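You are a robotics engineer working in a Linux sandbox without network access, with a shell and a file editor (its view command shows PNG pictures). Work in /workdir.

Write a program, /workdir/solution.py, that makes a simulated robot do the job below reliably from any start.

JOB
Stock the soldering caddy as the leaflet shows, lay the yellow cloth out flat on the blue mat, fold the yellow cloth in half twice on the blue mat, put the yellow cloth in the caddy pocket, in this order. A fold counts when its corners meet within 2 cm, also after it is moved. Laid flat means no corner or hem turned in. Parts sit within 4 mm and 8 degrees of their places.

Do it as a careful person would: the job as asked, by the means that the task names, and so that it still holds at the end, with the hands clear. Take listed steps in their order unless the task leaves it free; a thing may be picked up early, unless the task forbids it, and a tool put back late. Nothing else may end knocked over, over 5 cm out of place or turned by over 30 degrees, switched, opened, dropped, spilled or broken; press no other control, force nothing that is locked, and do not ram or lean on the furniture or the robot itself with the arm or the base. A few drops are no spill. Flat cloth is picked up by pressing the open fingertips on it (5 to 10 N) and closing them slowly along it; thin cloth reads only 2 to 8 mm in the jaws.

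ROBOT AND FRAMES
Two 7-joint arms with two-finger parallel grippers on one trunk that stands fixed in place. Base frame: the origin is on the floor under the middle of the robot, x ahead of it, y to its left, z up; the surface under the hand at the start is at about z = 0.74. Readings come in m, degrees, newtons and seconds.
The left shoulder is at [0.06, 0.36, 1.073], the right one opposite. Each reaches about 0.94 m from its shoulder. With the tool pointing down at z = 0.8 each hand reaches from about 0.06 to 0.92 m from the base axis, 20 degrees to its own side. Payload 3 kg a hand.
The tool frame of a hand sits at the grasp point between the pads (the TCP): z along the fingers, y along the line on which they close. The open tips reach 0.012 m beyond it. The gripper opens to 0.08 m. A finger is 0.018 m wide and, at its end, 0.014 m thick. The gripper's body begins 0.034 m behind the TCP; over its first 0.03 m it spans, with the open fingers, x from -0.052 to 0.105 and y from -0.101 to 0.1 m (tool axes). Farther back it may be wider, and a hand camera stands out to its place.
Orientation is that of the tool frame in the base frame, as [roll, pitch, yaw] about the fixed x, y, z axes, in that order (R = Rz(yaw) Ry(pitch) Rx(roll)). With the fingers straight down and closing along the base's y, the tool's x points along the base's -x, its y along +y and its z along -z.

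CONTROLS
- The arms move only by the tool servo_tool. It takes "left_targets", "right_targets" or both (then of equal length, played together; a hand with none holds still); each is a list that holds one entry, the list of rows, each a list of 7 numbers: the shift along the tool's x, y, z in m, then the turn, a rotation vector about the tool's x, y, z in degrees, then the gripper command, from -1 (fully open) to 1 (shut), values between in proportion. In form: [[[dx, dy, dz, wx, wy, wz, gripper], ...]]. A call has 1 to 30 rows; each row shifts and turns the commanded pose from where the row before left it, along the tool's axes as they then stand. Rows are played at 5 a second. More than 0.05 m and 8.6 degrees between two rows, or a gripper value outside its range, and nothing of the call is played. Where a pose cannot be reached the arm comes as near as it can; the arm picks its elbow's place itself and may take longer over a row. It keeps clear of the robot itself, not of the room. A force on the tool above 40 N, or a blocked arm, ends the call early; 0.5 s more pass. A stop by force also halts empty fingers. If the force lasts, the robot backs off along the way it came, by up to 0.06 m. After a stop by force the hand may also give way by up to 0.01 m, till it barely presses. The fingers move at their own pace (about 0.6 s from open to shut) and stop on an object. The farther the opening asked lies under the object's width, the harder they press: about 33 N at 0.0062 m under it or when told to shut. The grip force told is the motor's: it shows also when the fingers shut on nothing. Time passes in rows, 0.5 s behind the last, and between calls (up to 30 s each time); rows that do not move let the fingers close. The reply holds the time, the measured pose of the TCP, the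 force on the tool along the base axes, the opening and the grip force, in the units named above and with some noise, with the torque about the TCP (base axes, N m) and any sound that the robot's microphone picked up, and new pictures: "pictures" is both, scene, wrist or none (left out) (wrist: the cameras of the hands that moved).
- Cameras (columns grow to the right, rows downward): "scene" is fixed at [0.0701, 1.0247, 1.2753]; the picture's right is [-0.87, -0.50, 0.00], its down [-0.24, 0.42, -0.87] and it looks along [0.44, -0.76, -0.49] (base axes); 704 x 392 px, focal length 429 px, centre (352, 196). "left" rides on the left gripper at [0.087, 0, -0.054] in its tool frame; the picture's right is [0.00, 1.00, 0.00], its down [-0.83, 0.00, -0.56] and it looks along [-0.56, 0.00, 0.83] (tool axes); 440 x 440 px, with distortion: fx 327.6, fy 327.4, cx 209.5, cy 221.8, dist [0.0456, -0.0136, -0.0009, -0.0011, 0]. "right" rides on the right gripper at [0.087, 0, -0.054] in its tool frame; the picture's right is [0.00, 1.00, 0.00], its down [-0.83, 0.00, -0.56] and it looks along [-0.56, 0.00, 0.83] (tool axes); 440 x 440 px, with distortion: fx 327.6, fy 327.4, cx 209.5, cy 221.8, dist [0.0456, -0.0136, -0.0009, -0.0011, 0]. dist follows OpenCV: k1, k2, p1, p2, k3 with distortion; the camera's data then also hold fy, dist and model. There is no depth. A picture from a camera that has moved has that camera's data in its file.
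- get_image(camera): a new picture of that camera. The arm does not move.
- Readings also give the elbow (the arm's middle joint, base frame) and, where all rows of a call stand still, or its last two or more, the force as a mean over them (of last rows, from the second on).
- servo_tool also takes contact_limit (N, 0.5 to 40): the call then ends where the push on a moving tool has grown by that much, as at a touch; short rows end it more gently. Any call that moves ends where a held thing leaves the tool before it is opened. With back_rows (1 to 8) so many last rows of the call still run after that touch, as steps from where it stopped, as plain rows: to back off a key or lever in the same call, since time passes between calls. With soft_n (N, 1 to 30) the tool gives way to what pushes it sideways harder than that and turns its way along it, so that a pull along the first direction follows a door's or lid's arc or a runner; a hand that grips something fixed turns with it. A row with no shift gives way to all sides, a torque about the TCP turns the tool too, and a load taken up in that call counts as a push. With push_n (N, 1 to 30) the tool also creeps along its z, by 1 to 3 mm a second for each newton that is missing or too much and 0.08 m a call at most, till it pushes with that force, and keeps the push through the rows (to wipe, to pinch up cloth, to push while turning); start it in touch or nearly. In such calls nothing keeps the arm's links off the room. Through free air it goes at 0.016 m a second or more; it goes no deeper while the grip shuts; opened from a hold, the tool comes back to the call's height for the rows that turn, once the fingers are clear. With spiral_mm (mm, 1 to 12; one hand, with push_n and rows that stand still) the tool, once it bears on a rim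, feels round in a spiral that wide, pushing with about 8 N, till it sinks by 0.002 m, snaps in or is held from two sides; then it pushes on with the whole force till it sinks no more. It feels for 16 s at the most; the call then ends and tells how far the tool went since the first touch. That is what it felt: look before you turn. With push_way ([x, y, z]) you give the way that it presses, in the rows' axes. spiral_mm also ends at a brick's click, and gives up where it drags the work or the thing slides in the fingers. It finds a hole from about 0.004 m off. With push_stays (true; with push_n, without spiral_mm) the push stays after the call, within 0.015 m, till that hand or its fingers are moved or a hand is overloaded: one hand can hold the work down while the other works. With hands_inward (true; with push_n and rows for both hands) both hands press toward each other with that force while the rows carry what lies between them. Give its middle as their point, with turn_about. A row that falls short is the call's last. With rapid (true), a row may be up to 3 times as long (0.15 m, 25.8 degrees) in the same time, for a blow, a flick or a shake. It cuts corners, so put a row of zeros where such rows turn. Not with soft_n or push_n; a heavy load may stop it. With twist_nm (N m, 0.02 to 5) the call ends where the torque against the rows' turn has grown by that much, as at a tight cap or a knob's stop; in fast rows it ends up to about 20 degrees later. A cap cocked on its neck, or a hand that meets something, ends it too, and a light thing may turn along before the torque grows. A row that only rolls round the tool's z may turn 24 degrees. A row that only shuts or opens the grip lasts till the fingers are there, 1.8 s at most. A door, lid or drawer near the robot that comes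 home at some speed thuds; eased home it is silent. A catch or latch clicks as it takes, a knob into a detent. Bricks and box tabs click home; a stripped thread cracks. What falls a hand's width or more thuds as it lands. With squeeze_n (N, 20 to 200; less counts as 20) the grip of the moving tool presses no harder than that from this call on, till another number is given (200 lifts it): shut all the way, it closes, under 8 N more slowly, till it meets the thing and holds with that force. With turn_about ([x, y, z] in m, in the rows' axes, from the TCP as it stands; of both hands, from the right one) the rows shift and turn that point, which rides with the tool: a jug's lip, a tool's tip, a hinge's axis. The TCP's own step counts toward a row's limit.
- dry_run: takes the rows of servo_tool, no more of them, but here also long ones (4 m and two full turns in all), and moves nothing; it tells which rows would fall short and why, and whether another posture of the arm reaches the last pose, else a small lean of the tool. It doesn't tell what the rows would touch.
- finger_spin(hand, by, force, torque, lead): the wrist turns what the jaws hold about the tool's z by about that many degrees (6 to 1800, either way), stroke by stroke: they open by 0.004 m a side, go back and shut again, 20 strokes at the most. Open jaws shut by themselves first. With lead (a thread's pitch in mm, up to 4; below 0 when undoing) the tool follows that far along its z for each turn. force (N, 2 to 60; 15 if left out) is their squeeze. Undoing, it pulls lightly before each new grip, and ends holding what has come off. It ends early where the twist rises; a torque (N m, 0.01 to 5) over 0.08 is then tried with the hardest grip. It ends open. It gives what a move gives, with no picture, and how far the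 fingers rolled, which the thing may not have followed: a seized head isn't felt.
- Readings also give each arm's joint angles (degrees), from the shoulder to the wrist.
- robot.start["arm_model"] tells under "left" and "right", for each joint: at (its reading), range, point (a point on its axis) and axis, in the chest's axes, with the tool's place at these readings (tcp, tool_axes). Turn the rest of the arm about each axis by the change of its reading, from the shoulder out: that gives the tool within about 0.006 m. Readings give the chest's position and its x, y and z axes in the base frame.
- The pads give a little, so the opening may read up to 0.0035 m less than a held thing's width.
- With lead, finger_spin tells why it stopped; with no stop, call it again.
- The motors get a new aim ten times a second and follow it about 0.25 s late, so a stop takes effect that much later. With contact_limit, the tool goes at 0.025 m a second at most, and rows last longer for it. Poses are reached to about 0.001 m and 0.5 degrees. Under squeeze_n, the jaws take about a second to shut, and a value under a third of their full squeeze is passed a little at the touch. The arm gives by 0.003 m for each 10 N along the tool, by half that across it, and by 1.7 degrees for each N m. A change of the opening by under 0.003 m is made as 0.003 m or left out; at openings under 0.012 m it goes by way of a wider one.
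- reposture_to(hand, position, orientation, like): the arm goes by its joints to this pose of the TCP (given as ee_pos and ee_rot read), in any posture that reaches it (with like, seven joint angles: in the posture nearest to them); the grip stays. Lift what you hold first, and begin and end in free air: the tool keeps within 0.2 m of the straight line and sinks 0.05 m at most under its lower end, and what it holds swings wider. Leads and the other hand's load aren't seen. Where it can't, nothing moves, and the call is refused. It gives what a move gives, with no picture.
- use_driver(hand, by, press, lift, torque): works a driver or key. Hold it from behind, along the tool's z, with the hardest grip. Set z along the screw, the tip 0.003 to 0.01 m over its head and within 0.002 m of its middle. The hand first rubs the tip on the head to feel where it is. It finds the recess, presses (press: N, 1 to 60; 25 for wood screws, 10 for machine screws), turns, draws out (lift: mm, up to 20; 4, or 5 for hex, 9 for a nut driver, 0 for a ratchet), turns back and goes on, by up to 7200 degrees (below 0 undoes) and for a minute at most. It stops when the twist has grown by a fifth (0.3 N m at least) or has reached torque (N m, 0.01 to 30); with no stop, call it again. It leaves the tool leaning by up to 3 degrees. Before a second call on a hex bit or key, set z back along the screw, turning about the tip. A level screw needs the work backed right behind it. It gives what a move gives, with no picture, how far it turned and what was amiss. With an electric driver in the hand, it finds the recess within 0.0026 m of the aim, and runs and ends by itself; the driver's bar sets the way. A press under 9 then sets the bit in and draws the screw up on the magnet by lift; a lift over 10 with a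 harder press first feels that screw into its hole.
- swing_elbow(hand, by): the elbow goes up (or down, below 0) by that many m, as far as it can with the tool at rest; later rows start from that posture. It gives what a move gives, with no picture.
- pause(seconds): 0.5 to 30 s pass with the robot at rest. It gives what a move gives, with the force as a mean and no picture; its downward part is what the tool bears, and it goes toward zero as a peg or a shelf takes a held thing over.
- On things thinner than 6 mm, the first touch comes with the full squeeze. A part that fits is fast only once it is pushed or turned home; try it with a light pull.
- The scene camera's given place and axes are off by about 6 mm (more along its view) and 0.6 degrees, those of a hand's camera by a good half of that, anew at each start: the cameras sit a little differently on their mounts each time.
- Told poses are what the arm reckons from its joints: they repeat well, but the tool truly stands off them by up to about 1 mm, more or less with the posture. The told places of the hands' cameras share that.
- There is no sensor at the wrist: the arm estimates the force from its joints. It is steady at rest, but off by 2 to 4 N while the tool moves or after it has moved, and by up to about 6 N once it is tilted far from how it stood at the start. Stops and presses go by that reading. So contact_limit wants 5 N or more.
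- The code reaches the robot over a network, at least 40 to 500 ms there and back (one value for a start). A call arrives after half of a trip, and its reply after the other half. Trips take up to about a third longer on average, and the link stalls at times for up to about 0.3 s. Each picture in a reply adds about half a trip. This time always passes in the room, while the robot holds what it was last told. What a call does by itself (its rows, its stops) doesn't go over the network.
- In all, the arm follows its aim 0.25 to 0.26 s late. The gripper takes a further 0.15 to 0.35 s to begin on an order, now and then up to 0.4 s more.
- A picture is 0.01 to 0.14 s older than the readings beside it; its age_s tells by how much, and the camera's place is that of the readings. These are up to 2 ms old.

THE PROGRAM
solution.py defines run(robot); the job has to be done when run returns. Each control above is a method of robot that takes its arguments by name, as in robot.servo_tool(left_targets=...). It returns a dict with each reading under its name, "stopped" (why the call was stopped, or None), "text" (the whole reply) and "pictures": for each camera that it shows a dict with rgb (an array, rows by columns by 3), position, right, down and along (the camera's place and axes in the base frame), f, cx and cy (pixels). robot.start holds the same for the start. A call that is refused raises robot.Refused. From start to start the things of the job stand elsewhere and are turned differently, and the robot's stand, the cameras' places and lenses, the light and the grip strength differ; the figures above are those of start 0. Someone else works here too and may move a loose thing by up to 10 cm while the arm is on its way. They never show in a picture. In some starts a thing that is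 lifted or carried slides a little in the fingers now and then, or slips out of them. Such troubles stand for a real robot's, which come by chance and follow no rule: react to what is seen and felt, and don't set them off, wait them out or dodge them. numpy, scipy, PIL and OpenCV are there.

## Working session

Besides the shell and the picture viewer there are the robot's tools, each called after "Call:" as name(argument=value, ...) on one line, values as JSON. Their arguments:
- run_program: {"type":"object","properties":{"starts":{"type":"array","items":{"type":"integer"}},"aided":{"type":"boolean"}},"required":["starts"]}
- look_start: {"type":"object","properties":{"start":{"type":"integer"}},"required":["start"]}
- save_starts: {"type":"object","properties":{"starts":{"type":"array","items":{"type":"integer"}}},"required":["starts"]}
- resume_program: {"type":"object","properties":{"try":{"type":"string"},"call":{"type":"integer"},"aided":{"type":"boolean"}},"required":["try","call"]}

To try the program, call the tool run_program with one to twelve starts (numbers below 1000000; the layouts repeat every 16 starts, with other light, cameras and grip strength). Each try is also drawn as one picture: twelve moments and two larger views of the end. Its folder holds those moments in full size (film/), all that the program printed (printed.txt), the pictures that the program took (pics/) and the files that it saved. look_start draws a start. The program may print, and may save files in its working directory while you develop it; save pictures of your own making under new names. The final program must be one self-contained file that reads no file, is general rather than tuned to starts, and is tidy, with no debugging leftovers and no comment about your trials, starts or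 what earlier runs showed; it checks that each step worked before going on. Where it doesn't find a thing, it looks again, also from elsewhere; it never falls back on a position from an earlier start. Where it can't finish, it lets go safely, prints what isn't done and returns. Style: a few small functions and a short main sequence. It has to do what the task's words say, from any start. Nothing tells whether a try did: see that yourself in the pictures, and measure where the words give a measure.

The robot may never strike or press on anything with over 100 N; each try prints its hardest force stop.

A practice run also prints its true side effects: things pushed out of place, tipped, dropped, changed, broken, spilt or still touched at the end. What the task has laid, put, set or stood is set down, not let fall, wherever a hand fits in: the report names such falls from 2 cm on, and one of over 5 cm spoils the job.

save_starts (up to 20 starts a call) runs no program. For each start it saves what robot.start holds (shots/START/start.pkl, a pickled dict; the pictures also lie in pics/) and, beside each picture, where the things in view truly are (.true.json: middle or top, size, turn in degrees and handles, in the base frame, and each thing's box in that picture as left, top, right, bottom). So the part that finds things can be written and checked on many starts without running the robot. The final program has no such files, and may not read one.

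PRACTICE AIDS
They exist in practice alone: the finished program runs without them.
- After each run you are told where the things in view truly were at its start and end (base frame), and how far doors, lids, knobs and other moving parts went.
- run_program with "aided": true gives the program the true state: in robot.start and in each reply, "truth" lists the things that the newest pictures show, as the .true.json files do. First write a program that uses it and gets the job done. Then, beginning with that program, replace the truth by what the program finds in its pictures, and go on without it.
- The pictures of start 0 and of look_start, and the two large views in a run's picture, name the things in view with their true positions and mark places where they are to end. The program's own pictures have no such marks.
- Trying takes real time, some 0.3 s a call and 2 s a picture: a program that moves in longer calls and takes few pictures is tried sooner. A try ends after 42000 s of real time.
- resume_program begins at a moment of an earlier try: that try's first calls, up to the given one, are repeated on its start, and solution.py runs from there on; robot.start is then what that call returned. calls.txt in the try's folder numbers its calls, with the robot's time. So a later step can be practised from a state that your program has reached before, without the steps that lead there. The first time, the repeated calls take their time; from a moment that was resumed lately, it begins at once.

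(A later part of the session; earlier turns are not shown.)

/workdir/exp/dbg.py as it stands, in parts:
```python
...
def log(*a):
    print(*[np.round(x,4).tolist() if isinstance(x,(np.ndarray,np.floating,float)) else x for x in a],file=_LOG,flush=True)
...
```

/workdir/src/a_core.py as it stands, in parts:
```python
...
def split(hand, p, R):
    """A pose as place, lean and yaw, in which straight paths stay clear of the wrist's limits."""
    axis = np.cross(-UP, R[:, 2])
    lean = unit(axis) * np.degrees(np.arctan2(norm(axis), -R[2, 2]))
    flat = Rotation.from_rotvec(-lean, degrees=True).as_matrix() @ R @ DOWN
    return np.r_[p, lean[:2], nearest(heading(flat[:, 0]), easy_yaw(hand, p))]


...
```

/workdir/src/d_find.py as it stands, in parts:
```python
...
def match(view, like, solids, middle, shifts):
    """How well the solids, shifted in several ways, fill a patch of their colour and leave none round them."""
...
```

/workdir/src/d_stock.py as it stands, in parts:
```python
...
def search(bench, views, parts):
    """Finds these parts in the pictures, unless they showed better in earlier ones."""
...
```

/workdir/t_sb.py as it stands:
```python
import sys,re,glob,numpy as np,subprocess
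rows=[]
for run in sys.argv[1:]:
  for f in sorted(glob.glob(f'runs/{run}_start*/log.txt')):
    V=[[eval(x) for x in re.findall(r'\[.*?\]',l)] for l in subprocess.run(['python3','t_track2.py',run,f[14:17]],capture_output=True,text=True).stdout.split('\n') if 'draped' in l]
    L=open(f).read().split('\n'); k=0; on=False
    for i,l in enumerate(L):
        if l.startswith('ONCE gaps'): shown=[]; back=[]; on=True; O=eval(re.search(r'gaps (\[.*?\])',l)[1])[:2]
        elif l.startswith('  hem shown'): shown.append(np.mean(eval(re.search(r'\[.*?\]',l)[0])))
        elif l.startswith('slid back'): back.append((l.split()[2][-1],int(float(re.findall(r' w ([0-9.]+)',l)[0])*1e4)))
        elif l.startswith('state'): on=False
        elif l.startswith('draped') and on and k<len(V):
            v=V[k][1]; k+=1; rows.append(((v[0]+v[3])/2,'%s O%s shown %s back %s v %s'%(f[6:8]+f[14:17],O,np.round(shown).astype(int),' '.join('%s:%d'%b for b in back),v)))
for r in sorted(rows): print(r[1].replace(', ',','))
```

```bash
cd /workdir && cat src/a_core.py
```

```text
import contextlib
import functools
import itertools

import cv2
import numpy as np
from scipy import ndimage
from scipy.optimize import least_squares
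from scipy.spatial import ConvexHull
from scipy.spatial.transform import Rotation

HANDS = ("left", "right")
SHOULDER = {"left": np.array([0.06, 0.36, 1.073]), "right": np.array([0.06, -0.36, 1.073])}
LENS = np.array([0.087, 0.0, -0.054])
UP = np.array([0.0, 0.0, 1.0])
DOWN = np.diag([-1.0, 1.0, -1.0])
MAT = 0.74


class Unfinished(Exception):
    """The job can't be taken any further."""


class Snagged(Exception):
    """The arms did not get through with the cloth."""


# ---------------------------------------------------------------- geometry

def unit(v):
    return np.asarray(v, float) / max(np.linalg.norm(v), 1e-12)


def norm(v):
    return np.linalg.norm(v, axis=-1)


def turn(axis, degrees):
    return Rotation.from_rotvec(unit(axis) * degrees, degrees=True).as_matrix()


def swing(a, b):
    """The least turn that takes one unit vector to another."""
    return turn(np.cross(a, b), np.degrees(np.arctan2(norm(np.cross(a, b)), a @ b)))


def heading(v):
    return np.degrees(np.arctan2(v[1], v[0]))


def toward(degrees):
    return np.array([np.cos(np.radians(degrees)), np.sin(np.radians(degrees))])


def across(v):
    """The level vector a quarter turn to the left of v."""
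    return np.array([-v[1], v[0]])


def nearest(angle, to, period=360):
    return to + (angle - to + period / 2) % period - period / 2


def above(xy, height):
    return np.array([xy[0], xy[1], MAT + height])


def compose(a, b):
    """A pose given in the axes of another; a pose is a place and axes."""
    return a[0] + a[1] @ b[0], a[1] @ b[1]


def inverse(pose):
    return -pose[0] @ pose[1], pose[1].T


def shifted(pose, x):
    return pose[0] + x[:3], Rotation.from_rotvec(x[3:]).as_matrix() @ pose[1]


def placed(points, pose):
    return pose[0] + points @ pose[1].T


def raised(pose, by):
    return pose[0] + UP * by, pose[1]


def angle_between(R, S):
    return np.degrees(Rotation.from_matrix(S.T @ R).magnitude())


def tool(yaw=0.0, pitch=0.0):
    """Fingers down and turned by yaw; a pitch above 0 swings the tips to the camera's side."""
    return turn(UP, yaw) @ turn([0, 1, 0], pitch) @ DOWN


def leaned(R, way, degrees):
    """R with the fingertips swung toward a level direction."""
    return turn([way[1], -way[0], 0], degrees) @ R


def easy_yaw(hand, p):
    """The yaw at which the last wrist joint is in the middle of its range."""
    return heading(p[:2] - SHOULDER[hand][:2]) + (-45 if hand == "left" else 45)


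def reach_left(hand, p, R=DOWN):
    """How far inside the arm's reach a pose lies (below 0: outside)."""
    wrist = p - 0.21 * R[:, 2] - SHOULDER[hand]
    return min(0.718 - np.hypot(norm(wrist[:2]) - 0.088, wrist[2]), norm(wrist[:2]) - 0.315)


def in_reach(hand, p, R):
    """The pose, leaned as little as the arm needs to get there."""
    out = unit(p[:2] - SHOULDER[hand][:2])
    tries = (leaned(R, out, lean) for lean in sorted(range(-40, 42, 2), key=abs))
    return p, next((S for S in tries if reach_left(hand, p, S) > 0.004), R)


def tip_depth(R, opening):
    """How far the fingertips reach below the TCP."""
    return abs(R[2]) @ [0.009, opening / 2 + 0.014, 0.012]


def box(low, high):
    return np.array(list(itertools.product(*zip(low, high))), float)


def circle(radius, z):
    return np.c_[toward(np.arange(0, 360, 10)).T * radius, np.full(36, z)]


def fingers(opening):
    """The corners of both fingers in the tool's axes."""
    side = [(0, 0.012), (0.014, 0.012), (0.027, -0.016), (0.027, -0.034), (0, -0.034)]
    return np.array([[(x, s * (opening / 2 + y), z) for y, z in side for x in (-0.01, 0.01)] for s in (1, -1)])


PALM = [box((-0.023, -0.102, -0.045), (0.023, 0.102, -0.034)), box((-0.03, -0.102, -0.11), (0.03, 0.102, -0.045)),
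        box((-0.052, -0.017, -0.088), (0, 0.017, -0.046)), box((0, -0.016, -0.085), (0.116, 0.016, -0.048)),
        np.r_[circle(0.05, -0.27)[::3], circle(0.05, -0.1)[::3]]]


def forearm(hand, p, R):
    """Where the elbow and the wrist are when the elbow is up."""
    shoulder, z = SHOULDER[hand], R[:, 2]
    top = p - 0.21 * z
    wrist = top - 0.088 * unit(top - shoulder - (top - shoulder) @ z * z)
    way, far = unit(wrist - shoulder), norm(wrist - shoulder)
    part = (far ** 2 + 0.327 ** 2 - 0.393 ** 2) / (2 * far)
    return shoulder + part * way + np.sqrt(max(0.327 ** 2 - part ** 2, 0)) * unit(UP - way[2] * way), wrist


def wrist_bend(hand, p, R):
    """The angle between forearm and tool; the wrist flails where it is small."""
    elbow, wrist = forearm(hand, p, R)
    return np.degrees(np.arccos(unit(wrist - elbow) @ R[:, 2]))


def arm_balls(hand, p, R):
    """Balls (middles, radii) that cover the forearm and the hand."""
    body = np.array([[0, 0, -0.21], [0, 0, -0.15], [0, 0.07, -0.07], [0, -0.07, -0.07], [-0.02, 0, -0.07], [0.095, 0, -0.067]])
    return np.r_[np.linspace(*forearm(hand, p, R), 7), placed(body, (p, R))], np.array([0.06] * 8 + [0.05, 0.032, 0.032, 0.032, 0.022])


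def arms_apart(left, right):
    """The clearance between the arms at two poses."""
    (a, r), (b, s) = arm_balls("left", *left), arm_balls("right", *right)
    return (norm(a[:, None] - b) - r[:, None] - s).min()


# ---------------------------------------------------------------- moving

def split(hand, p, R):
    """A pose as place, lean and yaw, in which straight paths stay clear of the wrist's limits."""
    axis = np.cross(-UP, R[:, 2])
    lean = unit(axis) * np.degrees(np.arctan2(norm(axis), -R[2, 2]))
    flat = Rotation.from_rotvec(-lean, degrees=True).as_matrix() @ R @ DOWN
    return np.r_[p, lean[:2], nearest(heading(flat[:, 0]), easy_yaw(hand, p))]


def join(a):
    return a[:3], Rotation.from_rotvec([a[3], a[4], 0], degrees=True).as_matrix() @ tool(a[5])


class Rig:
    """The robot, moved by poses in the base frame."""

    def __init__(self, robot):
        self.robot, self.now = robot, robot.start
        self.opening = {hand: min(self.width(hand), 0.08) for hand in HANDS}
        self.mount = {hand: np.zeros(6) for hand in HANDS}
        self.keep_off = lambda p, R: p

    def pose(self, hand):
        angles = self.now[hand + "_ee_rot"]
        return np.array(self.now[hand + "_ee_pos"]), Rotation.from_euler("xyz", angles, degrees=True).as_matrix()

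    def width(self, hand):
        return self.now[hand + "_grip_width"]

    def view(self, hand):
        reply = self.robot.get_image(camera=hand)
        note_truth(reply)  #DEV
        p, R = self.pose(hand)
        return View(reply["pictures"][hand], self.mount[hand], p + fingers(self.width(hand)) @ R.T)

    def rows(self, hand, track):
        (p, R), rows = self.pose(hand), []
        for q, S, opening in track:
            spin = Rotation.from_matrix(R.T @ S).as_rotvec(degrees=True)
            rows.append([float(v) for v in (*R.T @ (q - p), *spin, np.clip(1 - opening / 0.04, -1, 1))])
            p, R = q, S
        return [rows]

    def rows_done(self, tracks):
        """How far a call for both hands got; it ends at a row that falls short."""
        off = sum(np.array([norm(p - self.pose(h)[0]) + angle_between(R, self.pose(h)[1]) / 1000 for p, R, _ in track[:30]])
                  for h, track in tracks.items())
        if off[-1] > 0.012: log("  ENDED", self.now["t"], len(off) - np.argmin(off[::-1]), len(off), off.min())  #DEV
        return len(off) - (np.argmin(off[::-1]) if off[-1] > 0.012 else 0)

    def play(self, tracks, **options):
        """Plays one (place, axes, opening) per row and hand; tells why it was stopped, if it was."""
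        shortfalls = 0
        while any(tracks.values()):
            tracks = self.steps(tracks, 0.249, 8)
            self.now = self.robot.servo_tool(**{h + "_targets": self.rows(h, track[:30]) for h, track in tracks.items()}, **options)
            done = self.rows_done(tracks) if len(tracks) > 1 and not self.now["stopped"] and "push_n" not in options else 30
            shortfalls += 1 if done < min(len(next(iter(tracks.values()))), 30) else 0.3
            self.opening.update({h: track[:done][-1][2] for h, track in tracks.items()})
            tracks = {h: track[done:] for h, track in tracks.items()}
            note_truth(self.now)  #DEV
            if self.now["stopped"]: log("  STOP", self.now["t"], self.now["stopped"][:90])  #DEV
            if self.now["stopped"] or shortfalls > 3.5:
                return self.now["stopped"] or "the arms fell short"

    def steps(self, ways, speed, degrees=7):
        """Rows through each hand's goals (place, axes or None[, opening]), the hands keeping step."""
        at = {h: np.r_[split(h, *self.pose(h)), self.opening[h]] for h in ways}
        tracks = {h: [] for h in ways}
        for goals in zip(*ways.values()):
            to = {h: np.r_[np.r_[g[0], at[h][3:6]] if g[1] is None else split(h, *g[:2]), g[2] if g[2:] else at[h][6]]
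                  for h, g in zip(ways, goals)}
            steps = max(max(norm((to[h] - at[h])[:3]) * 5 / speed, norm((to[h] - at[h])[3:6]) / degrees - 0.01, 1) for h in ways)
            for s, h in itertools.product(np.linspace(0, 1, int(np.ceil(steps)) + 1)[1:], ways):
                a = at[h] + s * (to[h] - at[h])
                tracks[h].append((*join(a), a[6]))
            at = to
        return tracks

    def tracks(self, ways, speed):
        """The steps through the goals, bent round what is in the way."""
        return self.steps({h: [(self.keep_off(p, R), R, opening) for p, R, opening in track]
                           for h, track in self.steps(ways, speed).items()}, 0.245)

    def move(self, ways, speed=0.2, **options):
        return self.play(self.tracks(ways, speed), **options)

    def is_at(self, hand, p, R, gap=0.003, degrees=1.5):
        q, S = self.pose(hand)
        return norm(q - p) < gap and angle_between(R, S) < degrees

    def go(self, ways, speed=0.24):
        """Moves through free air and makes up for what fell short; tells whether the hands got there."""
        ends = {h: [track[-1]] for h, track in self.tracks(ways, speed).items()}
        for attempt in range(3):
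            if self.move(ends if attempt else ways, speed):
                return False
            if all(self.is_at(h, *ends[h][0][:2]) for h in ends):
                return True
            log("  SHORT", self.now["t"], {h: np.round(split(h, *self.pose(h)) - split(h, *ends[h][0][:2]), 3).tolist() for h in ends})  #DEV
        return False

    def can_reach(self, ways):
        """Whether the arms get through the goals, each other and their own limits counted."""
        tracks = {h: track[(len(track) - 1) % 4::4] for h, track in self.tracks(ways, 0.24).items()}
        try:
            text = self.robot.dry_run(**{h + "_targets": self.rows(h, track[-30:]) for h, track in tracks.items()})["text"]
        except self.robot.Refused:
            return False
        if "every row is in reach" not in text: log("  dry", text[:400].replace("\n", " "))  #DEV
        return "every row is in reach" in text

    def unwind(self, hand, goal=None):
        """Brings an elbow that has swung aside back up, or a stuck arm to its goal; the hand must be in free air."""
        angles, (p, R) = self.now[hand + "_joint angles"], goal or self.pose(hand)
        if abs(angles[2]) < 25 and (abs(angles[4]) < 25 or R[2, 2] > -0.95) and self.is_at(hand, p, R, 0.02, 8):
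            return
        side, out = 1 if hand == "right" else -1, heading(p[:2] - SHOULDER[hand][:2])
        like = [side * out, 0, 0, 120, 0, 60, side * (out - split(hand, p, R)[5])]
        with contextlib.suppress(self.robot.Refused):
            self.now = self.robot.reposture_to(hand=hand, position=p.tolist(), like=[float(a) for a in like],
                                               orientation=Rotation.from_matrix(R).as_euler("xyz", degrees=True).tolist())
            log("  unwind", hand, angles, self.now[hand + "_joint angles"])  #DEV

    def travel(self, hand, p, R):
        """Takes the empty hand to a pose high over the bench, keeping it off its shoulder."""
        here, out = self.pose(hand)[0], self.pose(hand)[0] - SHOULDER[hand]
        clear = here + np.r_[unit(out[:2]) * max(0.42 - norm(out[:2]), 0), max(MAT + 0.16 - here[2], 0)]
        self.go({hand: [(clear, None)] * bool(norm(clear - here) > 0.01) + [(p, R, 0.08)]})
        self.unwind(hand, (p, R))

    def lift(self, hands, height):
        """Takes the hands straight up to at least this height over the mat."""
        self.move({h: [(np.maximum(self.pose(h)[0], [-9, -9, MAT + height]), None)] for h in hands})
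```

```bash
cd /workdir; cat > t_chat.py <<'EOF'
import glob,re,sys,collections
rows=[]
for f in sorted(glob.glob('runs/0[45]*_start*/log.txt')):
    run=int(f[5:8])
    if run<int(sys.argv[1]): continue
    L=open(f).read().split('\n')
    last=0
    for i,l in enumerate(L):
        m=re.match(r'pinched (\w+) (\d) stretch \[(.*?)\]',l)
        if m:
            st=[float(x) for x in m.group(3).split()]
            hands=re.findall(r'\| ([lr]) \[',l)
            F=[]
            j=i-1
            while j>0 and (L[j].startswith('  STOP') or L[j].startswith('  gathered') or L[j].startswith('  touched') or L[j].startswith('  REGRIP') or L[j].startswith('shut inside') or L[j].startswith('slid') or L[j].startswith('  hem') or L[j].startswith('  SHORT')):
                k=re.search(r'\((\w+) hand\): the force on the tool passed its limit at (\d+) N',L[j])
                if k: F.append((k.group(1)[0],int(k.group(2))))
                j-=1
            for h,s in zip(hands,st):
                rows.append((f[5:17],m.group(1),h,s,min(st),max([x[1] for x in F if x[0]==h],default=0),[x[1] for x in F[::-1] if x[0]==h]))
for h in 'lr':
  for lo,hi in [(-1,-.15),(-.15,-.1),(-.1,-.05),(-.05,0),(0,.015),(.015,.03),(.03,.05),(.05,.08),(.08,.12),(.12,.2),(.2,1)]:
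    r=[x for x in rows if x[2]==h and lo<=x[3]<hi]
    if r: print(h,lo,hi,len(r),'stops',[(x[6],'give' if x[4]<.015 else 'push') for x in r if x[5]])
EOF
python3 t_chat.py 44
```

```text
l 0.05 0.08 5 stops [([55], 'push'), ([52], 'give')]
l 0.08 0.12 33 stops []
l 0.12 0.2 366 stops [([52], 'push'), ([60], 'push'), ([53], 'push'), ([65], 'push'), ([45], 'push'), ([47], 'push')]
l 0.2 1 1418 stops [([40], 'push')]
r -1 -0.15 2 stops []
r -0.15 -0.1 21 stops [([48], 'give'), ([54], 'give'), ([48], 'give'), ([47], 'give'), ([49], 'give'), ([50], 'give'), ([58], 'give'), ([53], 'give'), ([57], 'give'), ([49], 'give'), ([62], 'give'), ([56], 'give'), ([53, 95], 'give')]
r -0.1 -0.05 86 stops [([60], 'give'), ([40, 42], 'give'), ([40, 50], 'give'), ([55], 'give'), ([48], 'give'), ([51, 47], 'give'), ([51], 'give'), ([42, 70], 'give'), ([47], 'give'), ([43, 90], 'give'), ([45, 42, 41], 'give'), ([44], 'give'), ([52], 'give'), ([54], 'give'), ([44, 53], 'give'), ([49], 'give'), ([52], 'give'), ([53], 'give'), ([51], 'give'), ([48], 'give'), ([41, 44, 53], 'give'), ([44], 'give'), ([49], 'give'), ([56], 'give'), ([51], 'give'), ([47], 'give'), ([46, 43], 'give'), ([43, 58, 51], 'give'), ([42], 'give'), ([53], 'give'), ([49], 'give'), ([61], 'give'), ([45], 'give'), ([40, 54], 'give'), ([40, 40, 51], 'give'), ([51], 'give'), ([55], 'give')]
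r -0.05 0 166 stops [([56], 'give'), ([50], 'give'), ([42], 'give'), ([52, 40], 'give'), ([44], 'give'), ([55], 'give'), ([55], 'give'), ([50], 'give'), ([59], 'give'), ([51, 42], 'give'), ([54, 42, 60], 'give'), ([58], 'give'), ([50], 'give'), ([81, 49, 60], 'give'), ([64], 'give'), ([42], 'give'), ([48], 'give'), ([50], 'give'), ([57], 'give'), ([45], 'give'), ([54], 'give'), ([53], 'give'), ([48], 'give'), ([74], 'give'), ([48], 'give'), ([62], 'give'), ([50, 51], 'give'), ([48], 'give'), ([52], 'give'), ([52], 'give'), ([47], 'give'), ([62, 59], 'give'), ([50, 52], 'give'), ([64], 'give'), ([52], 'give'), ([48], 'give'), ([68], 'give'), ([47], 'give')]
r 0 0.015 92 stops [([48], 'give'), ([62], 'give'), ([54], 'give'), ([56], 'give'), ([50], 'give'), ([66], 'give'), ([49], 'give'), ([56], 'give')]
r 0.015 0.03 49 stops [([67, 49, 48, 54], 'push'), ([48, 67], 'push'), ([49], 'push'), ([51], 'push')]
r 0.03 0.05 177 stops [([66], 'push'), ([51], 'push'), ([64], 'push'), ([55], 'push')]
r 0.05 0.08 421 stops [([51], 'push'), ([82], 'push'), ([68], 'push'), ([71, 49, 70], 'push'), ([50], 'push'), ([50], 'push'), ([53], 'push'), ([51], 'push'), ([48, 46], 'push'), ([66], 'push'), ([49], 'push'), ([51], 'push'), ([55], 'push'), ([68], 'push')]
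r 0.08 0.12 472 stops [([59], 'push'), ([50], 'push'), ([49], 'push'), ([60], 'push')]
r 0.12 0.2 638 stops [([49], 'push')]
r 0.2 1 126 stops []
```

```bash
cd /workdir && cat > t_chat2.py <<'EOF'
import glob,re,sys,collections
out=[]
for f in sorted(glob.glob('runs/0[45]*_start*/log.txt')):
    run=int(f[5:8])
    if run<44: continue
    L=open(f).read().split('\n')
    for i,l in enumerate(L):
        k=re.search(r'in row (\d+) \((\w+) hand\): the force on the tool passed its limit at (\d+) N',l)
        if k and i+1<len(L):
            n=L[i+1]
            w=re.findall(r'\| '+k.group(2)[0]+r' .*? w ([\d.]+)',n)
            out.append((int(k.group(3)),int(k.group(1)),n.split()[0],w[0] if w else None,f[5:17]))
out.sort(reverse=True)
for o in out[:32]: print(o)
import numpy as np
g=[o for o in out if o[2]=='gathered']
for lo,hi in [(0,.012),(.012,.02),(.02,.03),(.03,.04),(.04,.06)]:
    x=[o[0] for o in g if lo<=float(o[3])<hi]
    print(lo,hi,len(x),np.mean(x).round(),max(x))
EOF
python3 t_chat2.py
```

```text
(95, 11, 'gathered', '0.0108', '054_start842')
(90, 11, 'pinched', '0.0026', '050_start774')
(84, 5, 'PINCH', None, '048_start737')
(82, 6, 'STOP', None, '044_start731')
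(81, 12, 'STOP', None, '050_start774')
(81, 6, 'PINCH', None, '051_start786')
(79, 7, 'PINCH', None, '051_start781')
(77, 5, 'unwind', None, '051_start784')
(77, 4, 'PINCH', None, '048_start737')
(76, 7, 'STOP', None, '049_start754')
(74, 16, 'gathered', '0.0105', '052_start800')
(71, 5, 'STOP', None, '048_start747')
(70, 15, 'pinched', '0.0029', '050_start767')
(70, 7, 'PINCH', None, '051_start790')
(70, 7, 'PINCH', None, '051_start786')
(70, 6, 'pinched', '0.0041', '048_start747')
(70, 5, 'close', None, '051_start784')
(69, 5, 'close', None, '051_start784')
(68, 15, 'gathered', '0.0105', '054_start846')
(68, 8, 'STOP', None, '052_start813')
(68, 6, 'pinched', '0.0027', '048_start741')
(68, 5, 'unwind', None, '051_start784')
(68, 5, 'close', None, '051_start784')
(67, 6, 'STOP', None, '048_start749')
(67, 5, 'pinched', '0.0026', '049_start760')
(67, 5, 'PINCH', None, '048_start737')
(66, 16, 'gathered', '0.0105', '051_start790')
(66, 7, 'pinched', '0.0026', '048_start749')
(66, 7, 'pinched', '0.0022', '052_start801')
(65, 8, 'slid', '0.0056', '048_start737')
(65, 4, 'close', None, '051_start784')
(64, 16, 'gathered', '0.0125', '053_start825')
0 0.012 31 54.0 95
0.012 0.02 21 53.0 64
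0.02 0.03 10 48.0 62
0.03 0.04 6 45.0 56
0.04 0.06 2 40.0 41
```

```bash
cd /workdir && diff src/f_cloth_053.py src/f_cloth.py | cut -c1-220; python3 t_sb.py 053 054 | tail -40; python3 t_pred.py 053 054 | tail -30
```

```text
7c7
< CURLED, LIPS = np.array([0.005, 0.007, 0.007, 0.007]), np.array([0.007, 0.015, 0.015, 0.011])
---
> CURLED, LIPS = np.array([0.005, 0.007, 0.007, 0.007]), np.array([0.0068, 0.0128, 0.0128, 0.0113])
76c76,79
<     def __init__(self, hand, corner, normal, inward):
---
>     def __init__(self, corners, index, side_hem):
>         hand, corner = HANDS[index // 2], corners[index]
>         inward = unit(corners[index ^ 1 if side_hem else 3 - index] - corner)
>         normal = across(inward) * np.sign(across(inward) @ (corner - corners.mean(0)))
78,79c81,83
<         self.start = self.end = self.point - self.normal * 0.014
<         self.wide, self.R = 0.04, self.upright
---
>         self.start = self.end = self.point - normal * 0.014
>         self.R = self.upright = tool(self.yaw + 180 * (abs(nearest(self.yaw - easy_yaw(hand, corner), 0)) > 135))
>         self.wide = 0.04
87c91
<         self.clear, self.least = clear, FOURFOLD + 0.0003 if hand == "left" else EMPTY
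---
>         self.clear, self.least = clear, FOURFOLD + (0.0003 if hand == "left" else -0.00015)
180c184
<     for start, end, opening in ((0, -0.008, light), (-0.008, -0.004, 0.009), (-0.004, 0, 0.009)):
---
>     for start, end, opening in ((0, -0.0095, light), (-0.0095, -0.005, 0.009), (-0.005, 0, 0.009)):
509,511c513,516
< def bend_over(rig, terrain, grips, u):
<     """Bends the held hem over along u, as sharply as the room allows, and lays it back."""
<     carry, way = Carry(rig, grips), u if len(grips) > 1 else 0.7 * u + 0.4 * grips[0].inward
---
> def bend_over(rig, terrain, grips):
>     """Bends the held hem over the cloth as sharply as the room allows, keeps it so for a while, and lays it back."""
>     carry, u = Carry(rig, grips), -grips[0].normal
>     way = u if len(grips) > 1 else 0.7 * u + 0.4 * grips[0].inward
517,524c522,525
<     tilts = [stage(0.2, 0.009, trail) for trail in (-24, -18, -12)]
<     tilts = [tilt for tilt in tilts if min(terrain.room_for_hand(pose, 0.002) for pose in carry.poses(*tilt)) > 0.002]
<     use, hold = np.random.randint(2), np.random.randint(2)  #DEV
<     log("  BEND", abs(tilts[0][3]) * use if tilts else 0, hold * 4, len(tilts))  #DEV
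<     tilts = tilts * use  #DEV
<     carry.move([stage(*step) for step in BENDING_OVER] + tilts[:1], 0.12)
<     if hold: rig.now = rig.robot.pause(seconds=4)  #DEV
<     carry.move([stage(*step) for step in BENDING_BACK], 0.12)
---
>     bends = [stage(0.2, 0.009, trail) for trail in (-24, -18, -12, -5)]
>     bend = next((b for b in bends if min(terrain.room_for_hand(pose, 0.002) for pose in carry.poses(*b)) > 0.002), bends[-1])
>     log("  BEND", abs(bend[3]), 5, grips[0].sideways)  #DEV
>     carry.move([stage(*step) for step in BENDING_OVER] + [bend] * 25 + [stage(*step) for step in BENDING_BACK], 0.12)
528,531c529,530
< def uncurl(rig, terrain, left, right, u, curled):
<     """Takes the ends of a hem by their faces where they stand up, and bends them the other way; tells which ends it could take."""
<     along = unit(left - right)
<     grips = itertools.compress([Lip("left", left, -u, -along), Lip("right", right, -u, along)], curled)
---
> def uncurl(rig, terrain, grips):
>     """Takes the ends of a hem by their faces and bends them the other way; gives the grips that found a plain hem standing up."""
540,541c539,540
<         bend_over(rig, terrain, held, u)
<     return [hand in [g.hand for g in held] for hand in HANDS]
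---
>         bend_over(rig, terrain, held)
>     return held
546c545
<     return max(shape.flaw() - 0.012, *(shape.shortfalls(shape.corners(u)) - [0.012, 0.023, 0.012, 0.023]))
---
>     return max(shape.flaw() - 0.0125, *(shape.shortfalls(shape.corners(u)) - [0.0125, 0.023, 0.0125, 0.023]))
549,551c548,550
< def flatten_corners(rig, terrain, shape, u, slack):
<     """Uncurls the corners that stand up; gives the cloth's shape then, and whether it lies flat."""
<     shape, plain = look_at_cloth(rig, terrain.bench, shape.middle), np.ones(4, bool)
---
> def flatten_corners(rig, terrain, shape, u):
>     """Uncurls the corners that stand up, by the side hem where the other one gives no hold; gives the shape, and whether it lies flat."""
>     shape, misses = look_at_cloth(rig, terrain.bench, shape.middle), np.zeros(4, int)
555,556c554,555
<         curled = plain & (heights > (CURLED if look == 0 else LIPS - 0.001) + leeway(rig)) & (shape.missing(corners) < 0.022)
<         log("  gate", shape.flaw(), shape.shortfalls(corners), heights, slack, look, plain * 1)  #DEV
---
>         curled = (heights > (LIPS if look else CURLED) + leeway(rig)) & (shape.missing(corners) < 0.022) & (misses < 2)
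>         log("  gate", shape.flaw(), shape.shortfalls(corners), heights, look, misses)  #DEV
559,562c558,564
<         for ends, side in (([1, 2], -1), ([0, 3], 1)):
<             if curled[ends].any():
<                 inward = -across(unit(corners[ends[0]] - corners[ends[1]])) * side
<                 plain[ends] &= ~curled[ends] | uncurl(rig, terrain, *corners[ends], inward, curled[ends])
---
>         groups = [[i for i in ends if curled[i] and not misses[i]] for ends in ([1, 2], [0, 3])]
>         for group in filter(None, groups + [[i] for i in range(4) if curled[i] and misses[i]]):
>             grips = [Lip(corners, i, misses[i]) for i in group]
>             for g, i in zip(grips, group): g.sideways = misses[i]  #DEV
>             if misses[group[0]]: log("  SIDEWAYS", group)  #DEV
>             held = uncurl(rig, terrain, grips)
>             misses[group] += [g not in held for g in grips]
564c566
<         if outline_lack(shape, u) > slack + 0.002:
---
>         if outline_lack(shape, u) > leeway(rig) + 0.002:
567c569
<     return shape, max(outline_lack(shape, u), *(heights - LIPS)) < slack
---
>     return shape, max(outline_lack(shape, u), *(heights - LIPS)) < leeway(rig)
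572c574
<     tried, areas, slack, u = [], [], 0.0, places[0][1]
---
>     tried, areas, u = [], [], places[0][1]
576c578
<             shape, flat = flatten_corners(rig, terrain, shape, u, slack + leeway(rig))
---
>             shape, flat = flatten_corners(rig, terrain, shape, u)
580d581
<             slack = min(slack + 0.001, 0.004)
53818 O[2,8] shown [-1  9 13] back 8:27 4:36 v [-16,0,0,-16]
53816 O[3,5] shown [-1  9 12] back 8:45 v [-12,2,-2,-17]
53827 O[10,11] shown [ 0  9 14] back 8:27 4:31 v [-9,3,-3,-18]
54844 O[5,18] shown [-3  8 13] back 9:42 v [-15,1,-1,-12]
54837 O[4,12] shown [-2  8 13] back 9:43 v [-14,4,-4,-12]
54844 O[5,13] shown [-1  9 12] back 9:32 v [-9,-3,3,-15]
53822 O[6,10] shown [-2  9 12] back 8:47 v [-8,-2,2,-14]
54833 O[2,16] shown [-2  7 13] back 9:35 v [-9,-2,2,-8]
53816 O[4,13] shown [-2  7 13] back 8:32 v [-9,5,-5,-7]
53818 O[5,19] shown [-2  8 12] back 8:36 v [-8,0,0,-5]
53820 O[2,5] shown [-1  9 12] back 8:38 v [-2,6,-6,-11]
53821 O[7,10] shown [ 0 10 12] back 8:35 v [-5,2,-2,-8]
54842 O[4,8] shown [-4  1 11] back 9:38 v [-5,-1,1,-7]
54843 O[5,12] shown [-3 -1 10 12] back 9:38 v [-4,-2,2,-8]
53824 O[9,9] shown [-1  9 13] back 8:32 v [-7,3,-3,-4]
54837 O[4,5] shown [-2  8 13] back 9:36 v [-4,0,0,-7]
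53831 O[4,11] shown [-2  9 13] back 8:33 v [-8,6,-6,-2]
54847 O[7,8] shown [-2  7 13] back 9:36 v [-5,1,-1,-5]
53828 O[4,5] shown [-2  8 14] back 8:40 v [-4,0,0,-5]
53824 O[4,10] shown [-1  9 14] back 8:27 4:35 v [-5,-1,1,-3]
53820 O[13,16] shown [-2  8 12] back 8:30 v [-8,4,-4,1]
53827 O[3,5] shown [ 1 11] back 8:34 v [-4,2,-2,-2]
54839 O[7,7] shown [-2  9 13] back 9:34 v [-1,3,-3,-4]
53825 O[3,12] shown [ 0  9 13] back 8:38 v [4,7,-7,-6]
54846 O[3,13] shown [-3  7 13] back 9:35 v [14,16,-16,-13]
54835 O[3,13] shown [-2  7 13] back 9:38 v [1,2,-2,1]
54843 O[2,17] shown [-1 10 12] back 9:38 v [4,1,-1,4]
53831 O[4,23] shown [-1  9 13] back 8:33 v [6,10,-10,5]
53817 O[5,13] shown [ 0 10 13] back 8:36 v [13,5,-5,1]
53822 O[6,8] shown [-2  7 12] back 8:78 v [39,-18,18,41]
id    P  T  O | s           | h           | Oe          | Te          | Tm          | oc    | w2    | w     | Pe          | Pm
53831 10 15 11 |  5  1  7  7 |  4  4  0  6 |  3  1  1  2 |  5  5  5 -0 |  6  3  6  6 | 11  7 | 33 20 | 50 50 |  8  2  6  3 |  7  4  3  5
53828 11 15  5 |  2  1  0  0 |  2  1  0  6 |  4  3  2  2 |  5  1  4  0 |  4  3  2  8 | 14 11 | 40 25 | 43 31 |  8  6  9  6 |  5  3  2  5
54837 11 14  5 | -2 -0 10  3 |  3  8  0  3 |  4  3 -0  2 |  4  2  4 -0 |  4  4  2  7 | 12  5 | 36 22 | 46 32 |  6  5  6  4 |  5  5  2  5
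54839 11 13  7 |  3  6  4 -3 |  6  0  4  1 |  2  2 -0  3 |  4  3  5  0 |  4  4  6  9 | 16  9 | 34 22 | 43 29 |  6  6  8  3 |  5  4  5  4
54842 12 15  8 |  4  3  2 13 |  0  0  3  8 |  5  2  2  2 |  3  2  4 -0 |  6  3  2  6 | 12  8 | 38 22 | 43 30 |  8  9  9  5 |  6  4  3  5
54847 12 19  8 |  3  2  1  2 |  4  0  2  8 |  4  3 -0  0 |  2 -1  3  2 |  7  5  1  5 |  9  5 | 36 21 | 57 30 |  7  2  6  4 |  7  4  2  6
53818 13 17 19 |  8  5 10 11 |  4  0 10  6 |  5  2  2  0 |  3 -0  3 -1 |  3  3  3  6 | 11  8 | 36 64 | 43 35 |  6  8 -0  4 |  4  3  4 13
54843 13 16 17 |  6 -4  4  4 |  0  2 12  6 |  5  2  4  2 |  5  1  4  1 |  4  5  2  3 | 16 12 | 38 42 | 45 29 |  6  5  7  3 |  3  2  3  4
53818 14 20  8 |  3  5  5  6 |  2  6  0  9 |  4  2  1  2 |  4  1  4 -3 |  4  6  2  7 | 16  1 | 36 38 | 43 31 |  4  4  4  2 |  4  8  1  6
53820 15 21  5 | -1 13  4  3 |  2 14  2  0 |  2  3 -1  3 |  4 -1  7 -1 |  5  4  1  9 | 16 11 | 38 19 | 38 23 |  5  8  8 -3 |  5  4  5  7
54843 15 14 12 |  0  2 -0  0 |  4  0  0  9 |  4  3  4  2 |  4  2  5  0 |  7  4  1 12 | 13  9 | 38 22 | 42 29 |  6  7  5  4 |  7  5  3  4
53816 16 20  5 |  6  2  4  5 |  4  0  0  6 |  4  2  2  1 |  2  0  7  0 |  5  5  1 10 | 14  1 | 45 22 | 40 25 |  5  7  7  5 |  6  4  5  4
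53822 16 18 10 |  6  2  4  5 |  6  2  4  6 |  4  2  1  1 |  5  1  7 -1 |  6  6  1  5 | 13 10 | 48 21 | 66 42 |  6  5  6  6 |  6  6  1  7
53831 16 26 23 | -1  2  2  1 |  6  0  0  2 |  2  2 -0  1 |  4  3  4  0 |  5  2  4  5 | 14  8 | 33 23 | 33 30 |  7  4  6  4 |  6  3  2  6
53824 18 18 10 |  2  6  8  2 |  0  0  6  4 |  4  3 -1  2 |  4  2  2  0 |  4  4  1 12 | 11 10 | 35 27 | 38 32 |  5  6  5  4 |  4  5  2  5
53824 19 18  9 | 10 -2  7 17 |  4  4  4  0 |  3  2  0 -0 |  5  3  4  0 |  7  2  5  5 | 13 10 | 32 24 | 57 27 |  7  6  6  4 |  8  2  4  4
53827 21 12  5 |  7  4  4  4 |  4  0  0  6 |  2  2  4  2 |  4  1  4 -1 |  5  4  2  4 | 16  5 | 34 41 | 41 27 |  5  4  4  3 |  4  5  2  4
53816 22 19 13 | -2 -2  2  2 |  6  2  0  0 |  5  3  1  1 |  4  3  5 -0 |  5  1  5  6 | 12 10 | 32 20 | 35 25 |  5  6  4  1 |  6  2  1 11
54833 22 20 16 |  8  0  0  5 |  6  6  0  5 |  2  2  3  3 |  3  3  5 -1 |  5  5  2  6 | 14 15 | 35 21 | 60 44 |  5  7  6  4 |  4  5  2  7
54837 22 21 12 |  9  1  5  7 |  0  0  5  3 |  2  1 -1  3 |  5  6  4  2 |  6  1  5 11 | 15  4 | 43 22 | 49 46 |  7 16  8  8 |  5  2 12 12
54844 22 22 18 |  7 -5 12  7 |  6  4 12  6 |  4  2 -1  1 |  2  1  4  3 |  5  2  3  7 | 12  4 | 42 21 | 40 36 |  6  4  5  4 |  6  1  2  3
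53817 23 40 13 |  5  1  6 10 |  6  0  0  2 |  5  0  4 -2 |  6  6  3 -2 |  2  9  4  4 | 20 12 | 36 32 | 40 31 | 17  5  9  3 |  3 10  7  5
54835 26 19 13 |  8 -2  7  3 |  5  2 10  2 |  3  1  1  2 |  6  0  5 -1 |  4  3  3  4 | 14 13 | 38 21 | 38 32 |  6  4  6  3 |  5  3  1  4
```

```bash
cd /workdir && python3 t_bend.py 054 | head -24; cat t_bend.py | head -50
```

```text
107
none
  z -30-2 n9: z 1.1 -> [1. 1. 1.] 1.2 miss 9.9 -> 8.8 w [21. 22. 23.]
  z 2-8 n9: z 5.7 -> [3. 4. 6.] 5.6 miss 4.3 -> 4.9 w [21. 23. 42.]
  z 8-13 n11: z 11.5 -> [10. 10. 11.] 10.0 miss 6.5 -> 6.9 w [ 0. 21. 24.]
  z 13-50 n10: z 17.2 -> [14. 16. 20.] 16.0 miss 4.2 -> 4.2 w [21. 24. 30.]
t0 h0
t0 h4
t+ h0
t+ h4
import sys,re,glob,numpy as np,collections
U=[]
for run in sys.argv[1:]:
  for f in sorted(glob.glob(f'runs/{run}_start*/log.txt')):
    L=open(f).read().split('\n'); last=None; ops=[]; pend=[]
    for i,l in enumerate(L):
        if l.startswith('state'): last=None; ops=[]
        elif l.startswith('close') and float(l.split('open ')[1].split()[0])>.8:
            c=np.array(eval(l[6:l.index(' open')])); fl=next((k for k in L[i+1:i+8] if 'flat?' in k),None)
            if not fl: continue
            m=np.array(eval(re.findall(r'\[.*?\]',fl)[1]))*1000
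            q=c[:,:2]-c[:,:2].mean(0); o=[int(np.argmax(q@d)) for d in ((-1,.8),(.8,1),(1,-.8),(-.8,-1))]; z=(c[o,2]-.74)*1000; c=c[o]
            for p,w,tilt,hold,n in ops:
                k=int(np.argmin(np.linalg.norm(last[2][:,:2]-p[:2],axis=1))); U.append((k,last[0][k],last[1][k],m[k],z[k],w,tilt,hold,n))
            last=(m,z,c); ops=[]
        elif l.startswith('lip grip 1') and last:
            g=[(np.array(eval(x[0])),float(x[1])*1e4) for x in re.findall(r'\| \w (\[.*?\]).*? w ([0-9.]+)',l)]
            pend=[x for x in g if 9<x[1]<20.5]; ops+=[x+(-1,-1,0) for x in g if not 9<x[1]<20.5]
        elif l.startswith('  BEND') and last:
            w=l.split(); ops+=[x+(float(w[1]),float(w[2]),len(pend)) for x in pend]
A=np.array(U); print(len(A))
for name,sel in (('none',A[:,6]<0),('t0 h0',(A[:,6]==0)&(A[:,7]==0)),('t0 h4',(A[:,6]==0)&(A[:,7]==4)),('t+ h0',(A[:,6]>0)&(A[:,7]==0)),('t+ h4',(A[:,6]>0)&(A[:,7]==4))):
    print(name)
    for zl,zh in ((-30,2.5),(2.5,8.5),(8.5,13.5),(13.5,50)):
        a=A[sel&(A[:,2]>zl)&(A[:,2]<zh)]
        if len(a): print('  z %d-%d n%d: z'%(zl,zh,len(a)),a[:,2].mean().round(1),'->',np.percentile(a[:,4],[25,50,75]).round(),a[:,4].mean().round(1),'miss',a[:,1].mean().round(1),'->',a[:,3].mean().round(1),'w',np.percentile(a[:,5],[25,50,75]).round())
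np.save('/tmp/bend.npy',A)
```

```bash
cd /workdir && sed -e 's/ops+=\[x+(float(w\[1\]),float(w\[2\]),len(pend))/ops+=[x+(float(w[1]),float(w[3]),len(pend))/' -e "s/for name,sel in .*/for name,sel in (('none',A[:,6]<0),('direct',(A[:,6]>0)\&(A[:,7]==0)),('side',(A[:,6]>0)\&(A[:,7]>0))):/" t_bend.py > t_bend2.py && python3 t_bend2.py 054; grep -c SIDEWAYS runs/054_start*/log.txt | tr '\n' ' '; grep -h -A3 SIDEWAYS runs/054_start*/log.txt | grep "lip grip" | sed 's/.* w //' | tr '\n' ' '; cat src/g_main.py; cat src/e_shape.py | head -160
```

```text
107
none
  z -30-2 n9: z 1.1 -> [1. 1. 1.] 1.2 miss 9.9 -> 8.8 w [21. 22. 23.]
  z 2-8 n9: z 5.7 -> [3. 4. 6.] 5.6 miss 4.3 -> 4.9 w [21. 23. 42.]
  z 8-13 n11: z 11.5 -> [10. 10. 11.] 10.0 miss 6.5 -> 6.9 w [ 0. 21. 24.]
  z 13-50 n10: z 17.2 -> [14. 16. 20.] 16.0 miss 4.2 -> 4.2 w [21. 24. 30.]
direct
  z -30-2 n6: z 1.2 -> [1. 1. 1.] 1.3 miss 12.7 -> 10.8 w [18. 19. 19.]
  z 2-8 n2: z 8.0 -> [4. 6. 9.] 6.0 miss 3.5 -> 3.5 w [16. 17. 18.]
  z 8-13 n31: z 12.1 -> [2. 5. 8.] 5.6 miss 3.3 -> 3.2 w [18. 19. 19.]
  z 13-50 n25: z 17.9 -> [ 7.  8. 11.] 8.8 miss 6.8 -> 2.0 w [18. 18. 19.]
side
  z 2-8 n1: z 8.0 -> [3. 3. 3.] 3.0 miss 0.0 -> 3.0 w [19. 19. 19.]
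  z 8-13 n2: z 11.0 -> [ 9. 10. 11.] 10.0 miss 4.5 -> 2.0 w [15. 16. 16.]
  z 13-50 n1: z 19.0 -> [10. 10. 10.] 10.0 miss 8.0 -> 1.0 w [18. 18. 18.]
runs/054_start833/log.txt:1 runs/054_start835/log.txt:2 runs/054_start836/log.txt:0 runs/054_start837/log.txt:0 runs/054_start839/log.txt:2 runs/054_start841/log.txt:0 runs/054_start842/log.txt:0 runs/054_start843/log.txt:0 runs/054_start844/log.txt:0 runs/054_start845/log.txt:0 runs/054_start846/log.txt:0 runs/054_start847/log.txt:0 0.0014 0.0021 0.0018 0.0017 0.0019 # ---------------------------------------------------------------- the job

def clear_hands(rig):
    """Sets down whatever the hands still hold, and takes them up."""
    holding = [hand for hand in HANDS if rig.opening[hand] < 0.015 and rig.width(hand) > EMPTY]
    if holding:
        rig.move({hand: [(above(rig.pose(hand)[0], 0.025), None)] for hand in holding}, 0.05, contact_limit=7)
        rig.play({hand: [(*rig.pose(hand), rig.width(hand) + 0.02)] * 3 for hand in holding})
    rig.lift(HANDS, CRUISE)


def run(robot):
    rig, undone = Rig(robot), ["stocking the caddy", "laying out, folding and stowing the cloth"]
    try:
        bench = meet_bench(rig)
        stock(rig, bench)
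        undone.pop(0)
        stow_cloth(rig, bench)
    except (Unfinished, robot.Refused) as why:
        print("Not done: %s (%s)." % ("; ".join(undone), why))
        clear_hands(rig)
# ---------------------------------------------------------------- the cloth: its shape

SIDE = 0.295
STEP = 0.002


class Shape:
    """The cloth's outline on the mat as seen from an eye, counterclockwise in even steps, with its tips."""

    def __init__(self, points, eye):
        ring = np.r_[points, points[:1]]
        along = np.r_[0, np.cumsum(norm(np.diff(ring, axis=0)))]
        ring = np.stack([np.interp(np.arange(0, along[-1], STEP), along, c) for c in ring.T], 1)
        area = cv2.contourArea(ring.astype(np.float32), oriented=True)
        self.ring = ndimage.gaussian_filter1d(ring if area > 0 else ring[::-1], 0.7, axis=0, mode="wrap")
        self.area, self.middle, self.eye = abs(area), ring.mean(0), eye
        back, ahead = (np.roll(self.ring, k, 0) - self.ring for k in (12, -12))
        angle = (heading(back.T) - heading(ahead.T)) % 360
        self.tips = list(np.nonzero((angle == ndimage.minimum_filter1d(angle, 21, mode="wrap")) & (angle < 140))[0])

    def __getitem__(self, index):
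        return self.ring[index % len(self.ring)]

    def between(self, i, j):
        return self[np.arange(i, j + np.sign(j - i), np.sign(j - i))]

    def line(self, i, j):
        """A point of the outline between two indices, and the outward normal there."""
        points = self.between(min(i, j), max(i, j))
        half = len(points) // 2
        return points.mean(0), -across(unit(points[-half:].mean(0) - points[:half].mean(0)))

    def waviness(self, i, j):
        points = self.between(i, j)
        return abs((points - points[0]) @ across(unit(points[-1] - points[0]))).max()

    def corner(self, i):
        """Where the hems at a tip would meet, and how much (0 to 1) the tip looks like a flat corner."""
        (a, m), (b, n) = self.line(i - 28, i - 7), self.line(i + 7, i + 28)
        if abs(m @ n) > 0.8:
            return self[i], 0.0
        meet = np.linalg.solve([m, n], [a @ m, b @ n])
        missing = norm(self.between(i - 8, i + 8) - meet).min()
        wavy = sum(self.waviness(i + 2 * s, i + 55 * s) for s in (-1, 1))
        return meet, np.exp(-(m @ n / 0.33) ** 2 - (missing / 0.012) ** 2 - (wavy / 0.028) ** 2)

    def frame(self, u):
        """The rectangle that the hems lie on: its middle, its direction nearest to u, and its size along and across that."""
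        def misfit(x):
            return (abs((self.ring - x[:2]) @ np.c_[toward(x[2]), across(toward(x[2]))]) - x[3:] / 2).max(1)

        angle = nearest(cv2.minAreaRect(np.float32(self.ring * 1000))[2], heading(u), 90)
        x = np.r_[self.middle, angle, np.ptp(self.ring @ np.c_[toward(angle), across(toward(angle))], axis=0) - 0.005]
        for scale in (0.004, 0.0015):
            x = least_squares(misfit, x, loss="cauchy", f_scale=scale, x_scale=[1, 1, 400, 1, 1]).x
        return x[:2], toward(x[2]), x[3:]

    def corners(self, u):
        """Where the hems near each corner would meet, in the order of corners_of."""
        middle, u, size = self.frame(u)
        axes, found = np.c_[u, across(u)], []
        for corner in (corners_of(middle, u, *size) - middle) @ axes:
            inside = (corner - (self.ring - middle) @ axes) * np.sign(corner)
            hems = [inside[(abs(inside[:, 1 - k] - 0.04) < 0.027) & (inside[:, k] < 0.03), k] for k in (0, 1)]
            found.append(middle + axes @ (corner - np.sign(corner) * [np.percentile(np.r_[hem, 0.03], 30) for hem in hems]))
        return np.array(found)

    def missing(self, corners):
        return np.array([norm(self.ring - corner).min() for corner in corners])

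    def ends(self, corners):
        """The points of the outline that lie farthest toward the corners."""
        return self.ring[np.argmax(self.ring @ (corners - self.middle).T, 0)]

    def shortfalls(self, corners):
        """How much the left, the far, the right and the near hem lack."""
        return SIDE - norm(self.ends(corners) - np.roll(self.ends(corners), -1, 0))

    def flaw(self):
        """How much (m) a hem or a corner lacks at worst, if the cloth is to lie flat."""
        middle, u, size = self.frame(toward(0))
        missing = self.missing(self.corners(u))
        dent = (size / 2 - abs((self.ring - middle) @ np.c_[u, across(u)])).min(1).max()
        log("  flat?", round(self.area / SIDE ** 2, 3), size, np.round(missing, 3), dent)  #DEV
        return max(*missing, *abs(size - SIDE), 0.75 * dent, (1 - self.area / SIDE ** 2) * 0.22)

    def mismatch(self, u, deep, wide):
        """By how much (m) layers stand out at worst, if the cloth is to be folded to this size; a lack counts for less."""
        corners = self.corners(u)
        excess = norm(corners - np.roll(corners, -1, 0)) - [deep, wide, deep, wide]
        log("  folded?", (excess * 1000).round(1), "missing", (self.missing(corners) * 1000).round(), round(self.area / deep / wide, 3))  #DEV
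        return max(excess.max(), -excess.min() / 3, self.missing(corners).max() / 3, (1 - self.area / deep / wide) / 25)

    def is_folded(self):
        return self.area < 0.6 * SIDE ** 2 and self.area > 0.85 * np.prod(cv2.minAreaRect(np.float32(self.ring))[1])

    def edge(self, start, way):
        """Where the outline lies from a place in the cloth, going one way."""
        ahead = (abs((self.ring - start) @ across(way)) < 0.035) & ((self.ring - start) @ way > 0)
        return start + way * np.percentile((self.ring[ahead] - start) @ way, 40)


def corners_of(middle, u, deep, wide):
    """Near left, far left, far right and near right."""
    return np.array([middle + u * deep / 2 * a + across(u) * wide / 2 * b for a, b in ((-1, 1), (1, 1), (1, -1), (-1, -1))])


def park(rig, bench, hand):
    left_rest = above(np.maximum(bench.corner + [0.18, 0.42], [0.5, 0]), 0.28), tool(-60)
    rig.travel(hand, *(RIGHT_REST if hand == "right" else left_rest))


def camera_over(middle, height):
    """The right hand's pose for a look at a place, from as nearly above it as the arm reaches."""
    out = unit(middle - SHOULDER["right"][:2])
    for pitch in range(28, -1, -4):
        pose = camera_at(above(middle - out * height * np.tan(np.radians(28 - pitch)), height), max(heading(out), 20), pitch)
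        if reach_left("right", *pose) > 0.01:
            break
    return pose


def look_at_cloth(rig, bench, middle=None, height=0.002):
    """The cloth's shape, seen from above a place or over the whole free strip, failing that from elsewhere."""
    rig.lift(HANDS, 0.1)
    park(rig, bench, "left")
    wide = [camera_at(above(bench.corner + [0.075, y], 0.47), 0, 10) for y in (-0.2, 0.1, -0.35)]
    for pose in wide if middle is None else [camera_over(middle, 0.37 if height > 0.002 else 0.41)] + wide:
        rig.travel("right", *pose)
        view = bench.note(rig.view("right"))
        cl("state" if middle is None else "close")  #DEV
        outlines, _ = cv2.findContours(yellow(view).astype(np.uint8), cv2.RETR_EXTERNAL, cv2.CHAIN_APPROX_NONE)
        if any(cv2.contourArea(outline) > 1500 for outline in outlines):
            return Shape(view.on_level(max(outlines, key=cv2.contourArea)[:, 0], MAT + height)[:, :2], view.at)
    raise Unfinished("the cloth was not found")


def corner_heights(rig, bench, shape, corners, hands=HANDS):
    """How high the corners stand: as far up their lines of sight from above as a low view across the cloth shows yellow."""
    ends, ups, heights = shape.ends(corners), np.arange(0, 0.04, 0.0005), np.zeros(4)
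    for hand in hands:
        other, pair = ("right", [2, 3]) if hand == "left" else ("left", [0, 1])
        way = unit(corners[pair].mean(0) - shape.middle)
        park(rig, bench, other)
        rig.travel(hand, *in_reach(hand, *camera_at(above(shape.middle - way * 0.13, 0.14), heading(way), -24)))
        view = rig.view(hand)
        for i in pair:
            foot = above(ends[i] + unit(shape.middle - ends[i]) * 0.002, 0.002)
            sight = foot + np.outer(ups, (shape.eye - foot) / (shape.eye - foot)[2])
            seen = np.r_[0, ups[sample(yellow(view), view.pixels(sight)) > 0.5], 1]
            heights[i] = seen[np.argmax(np.diff(seen) > 0.004)]
    return heights
```

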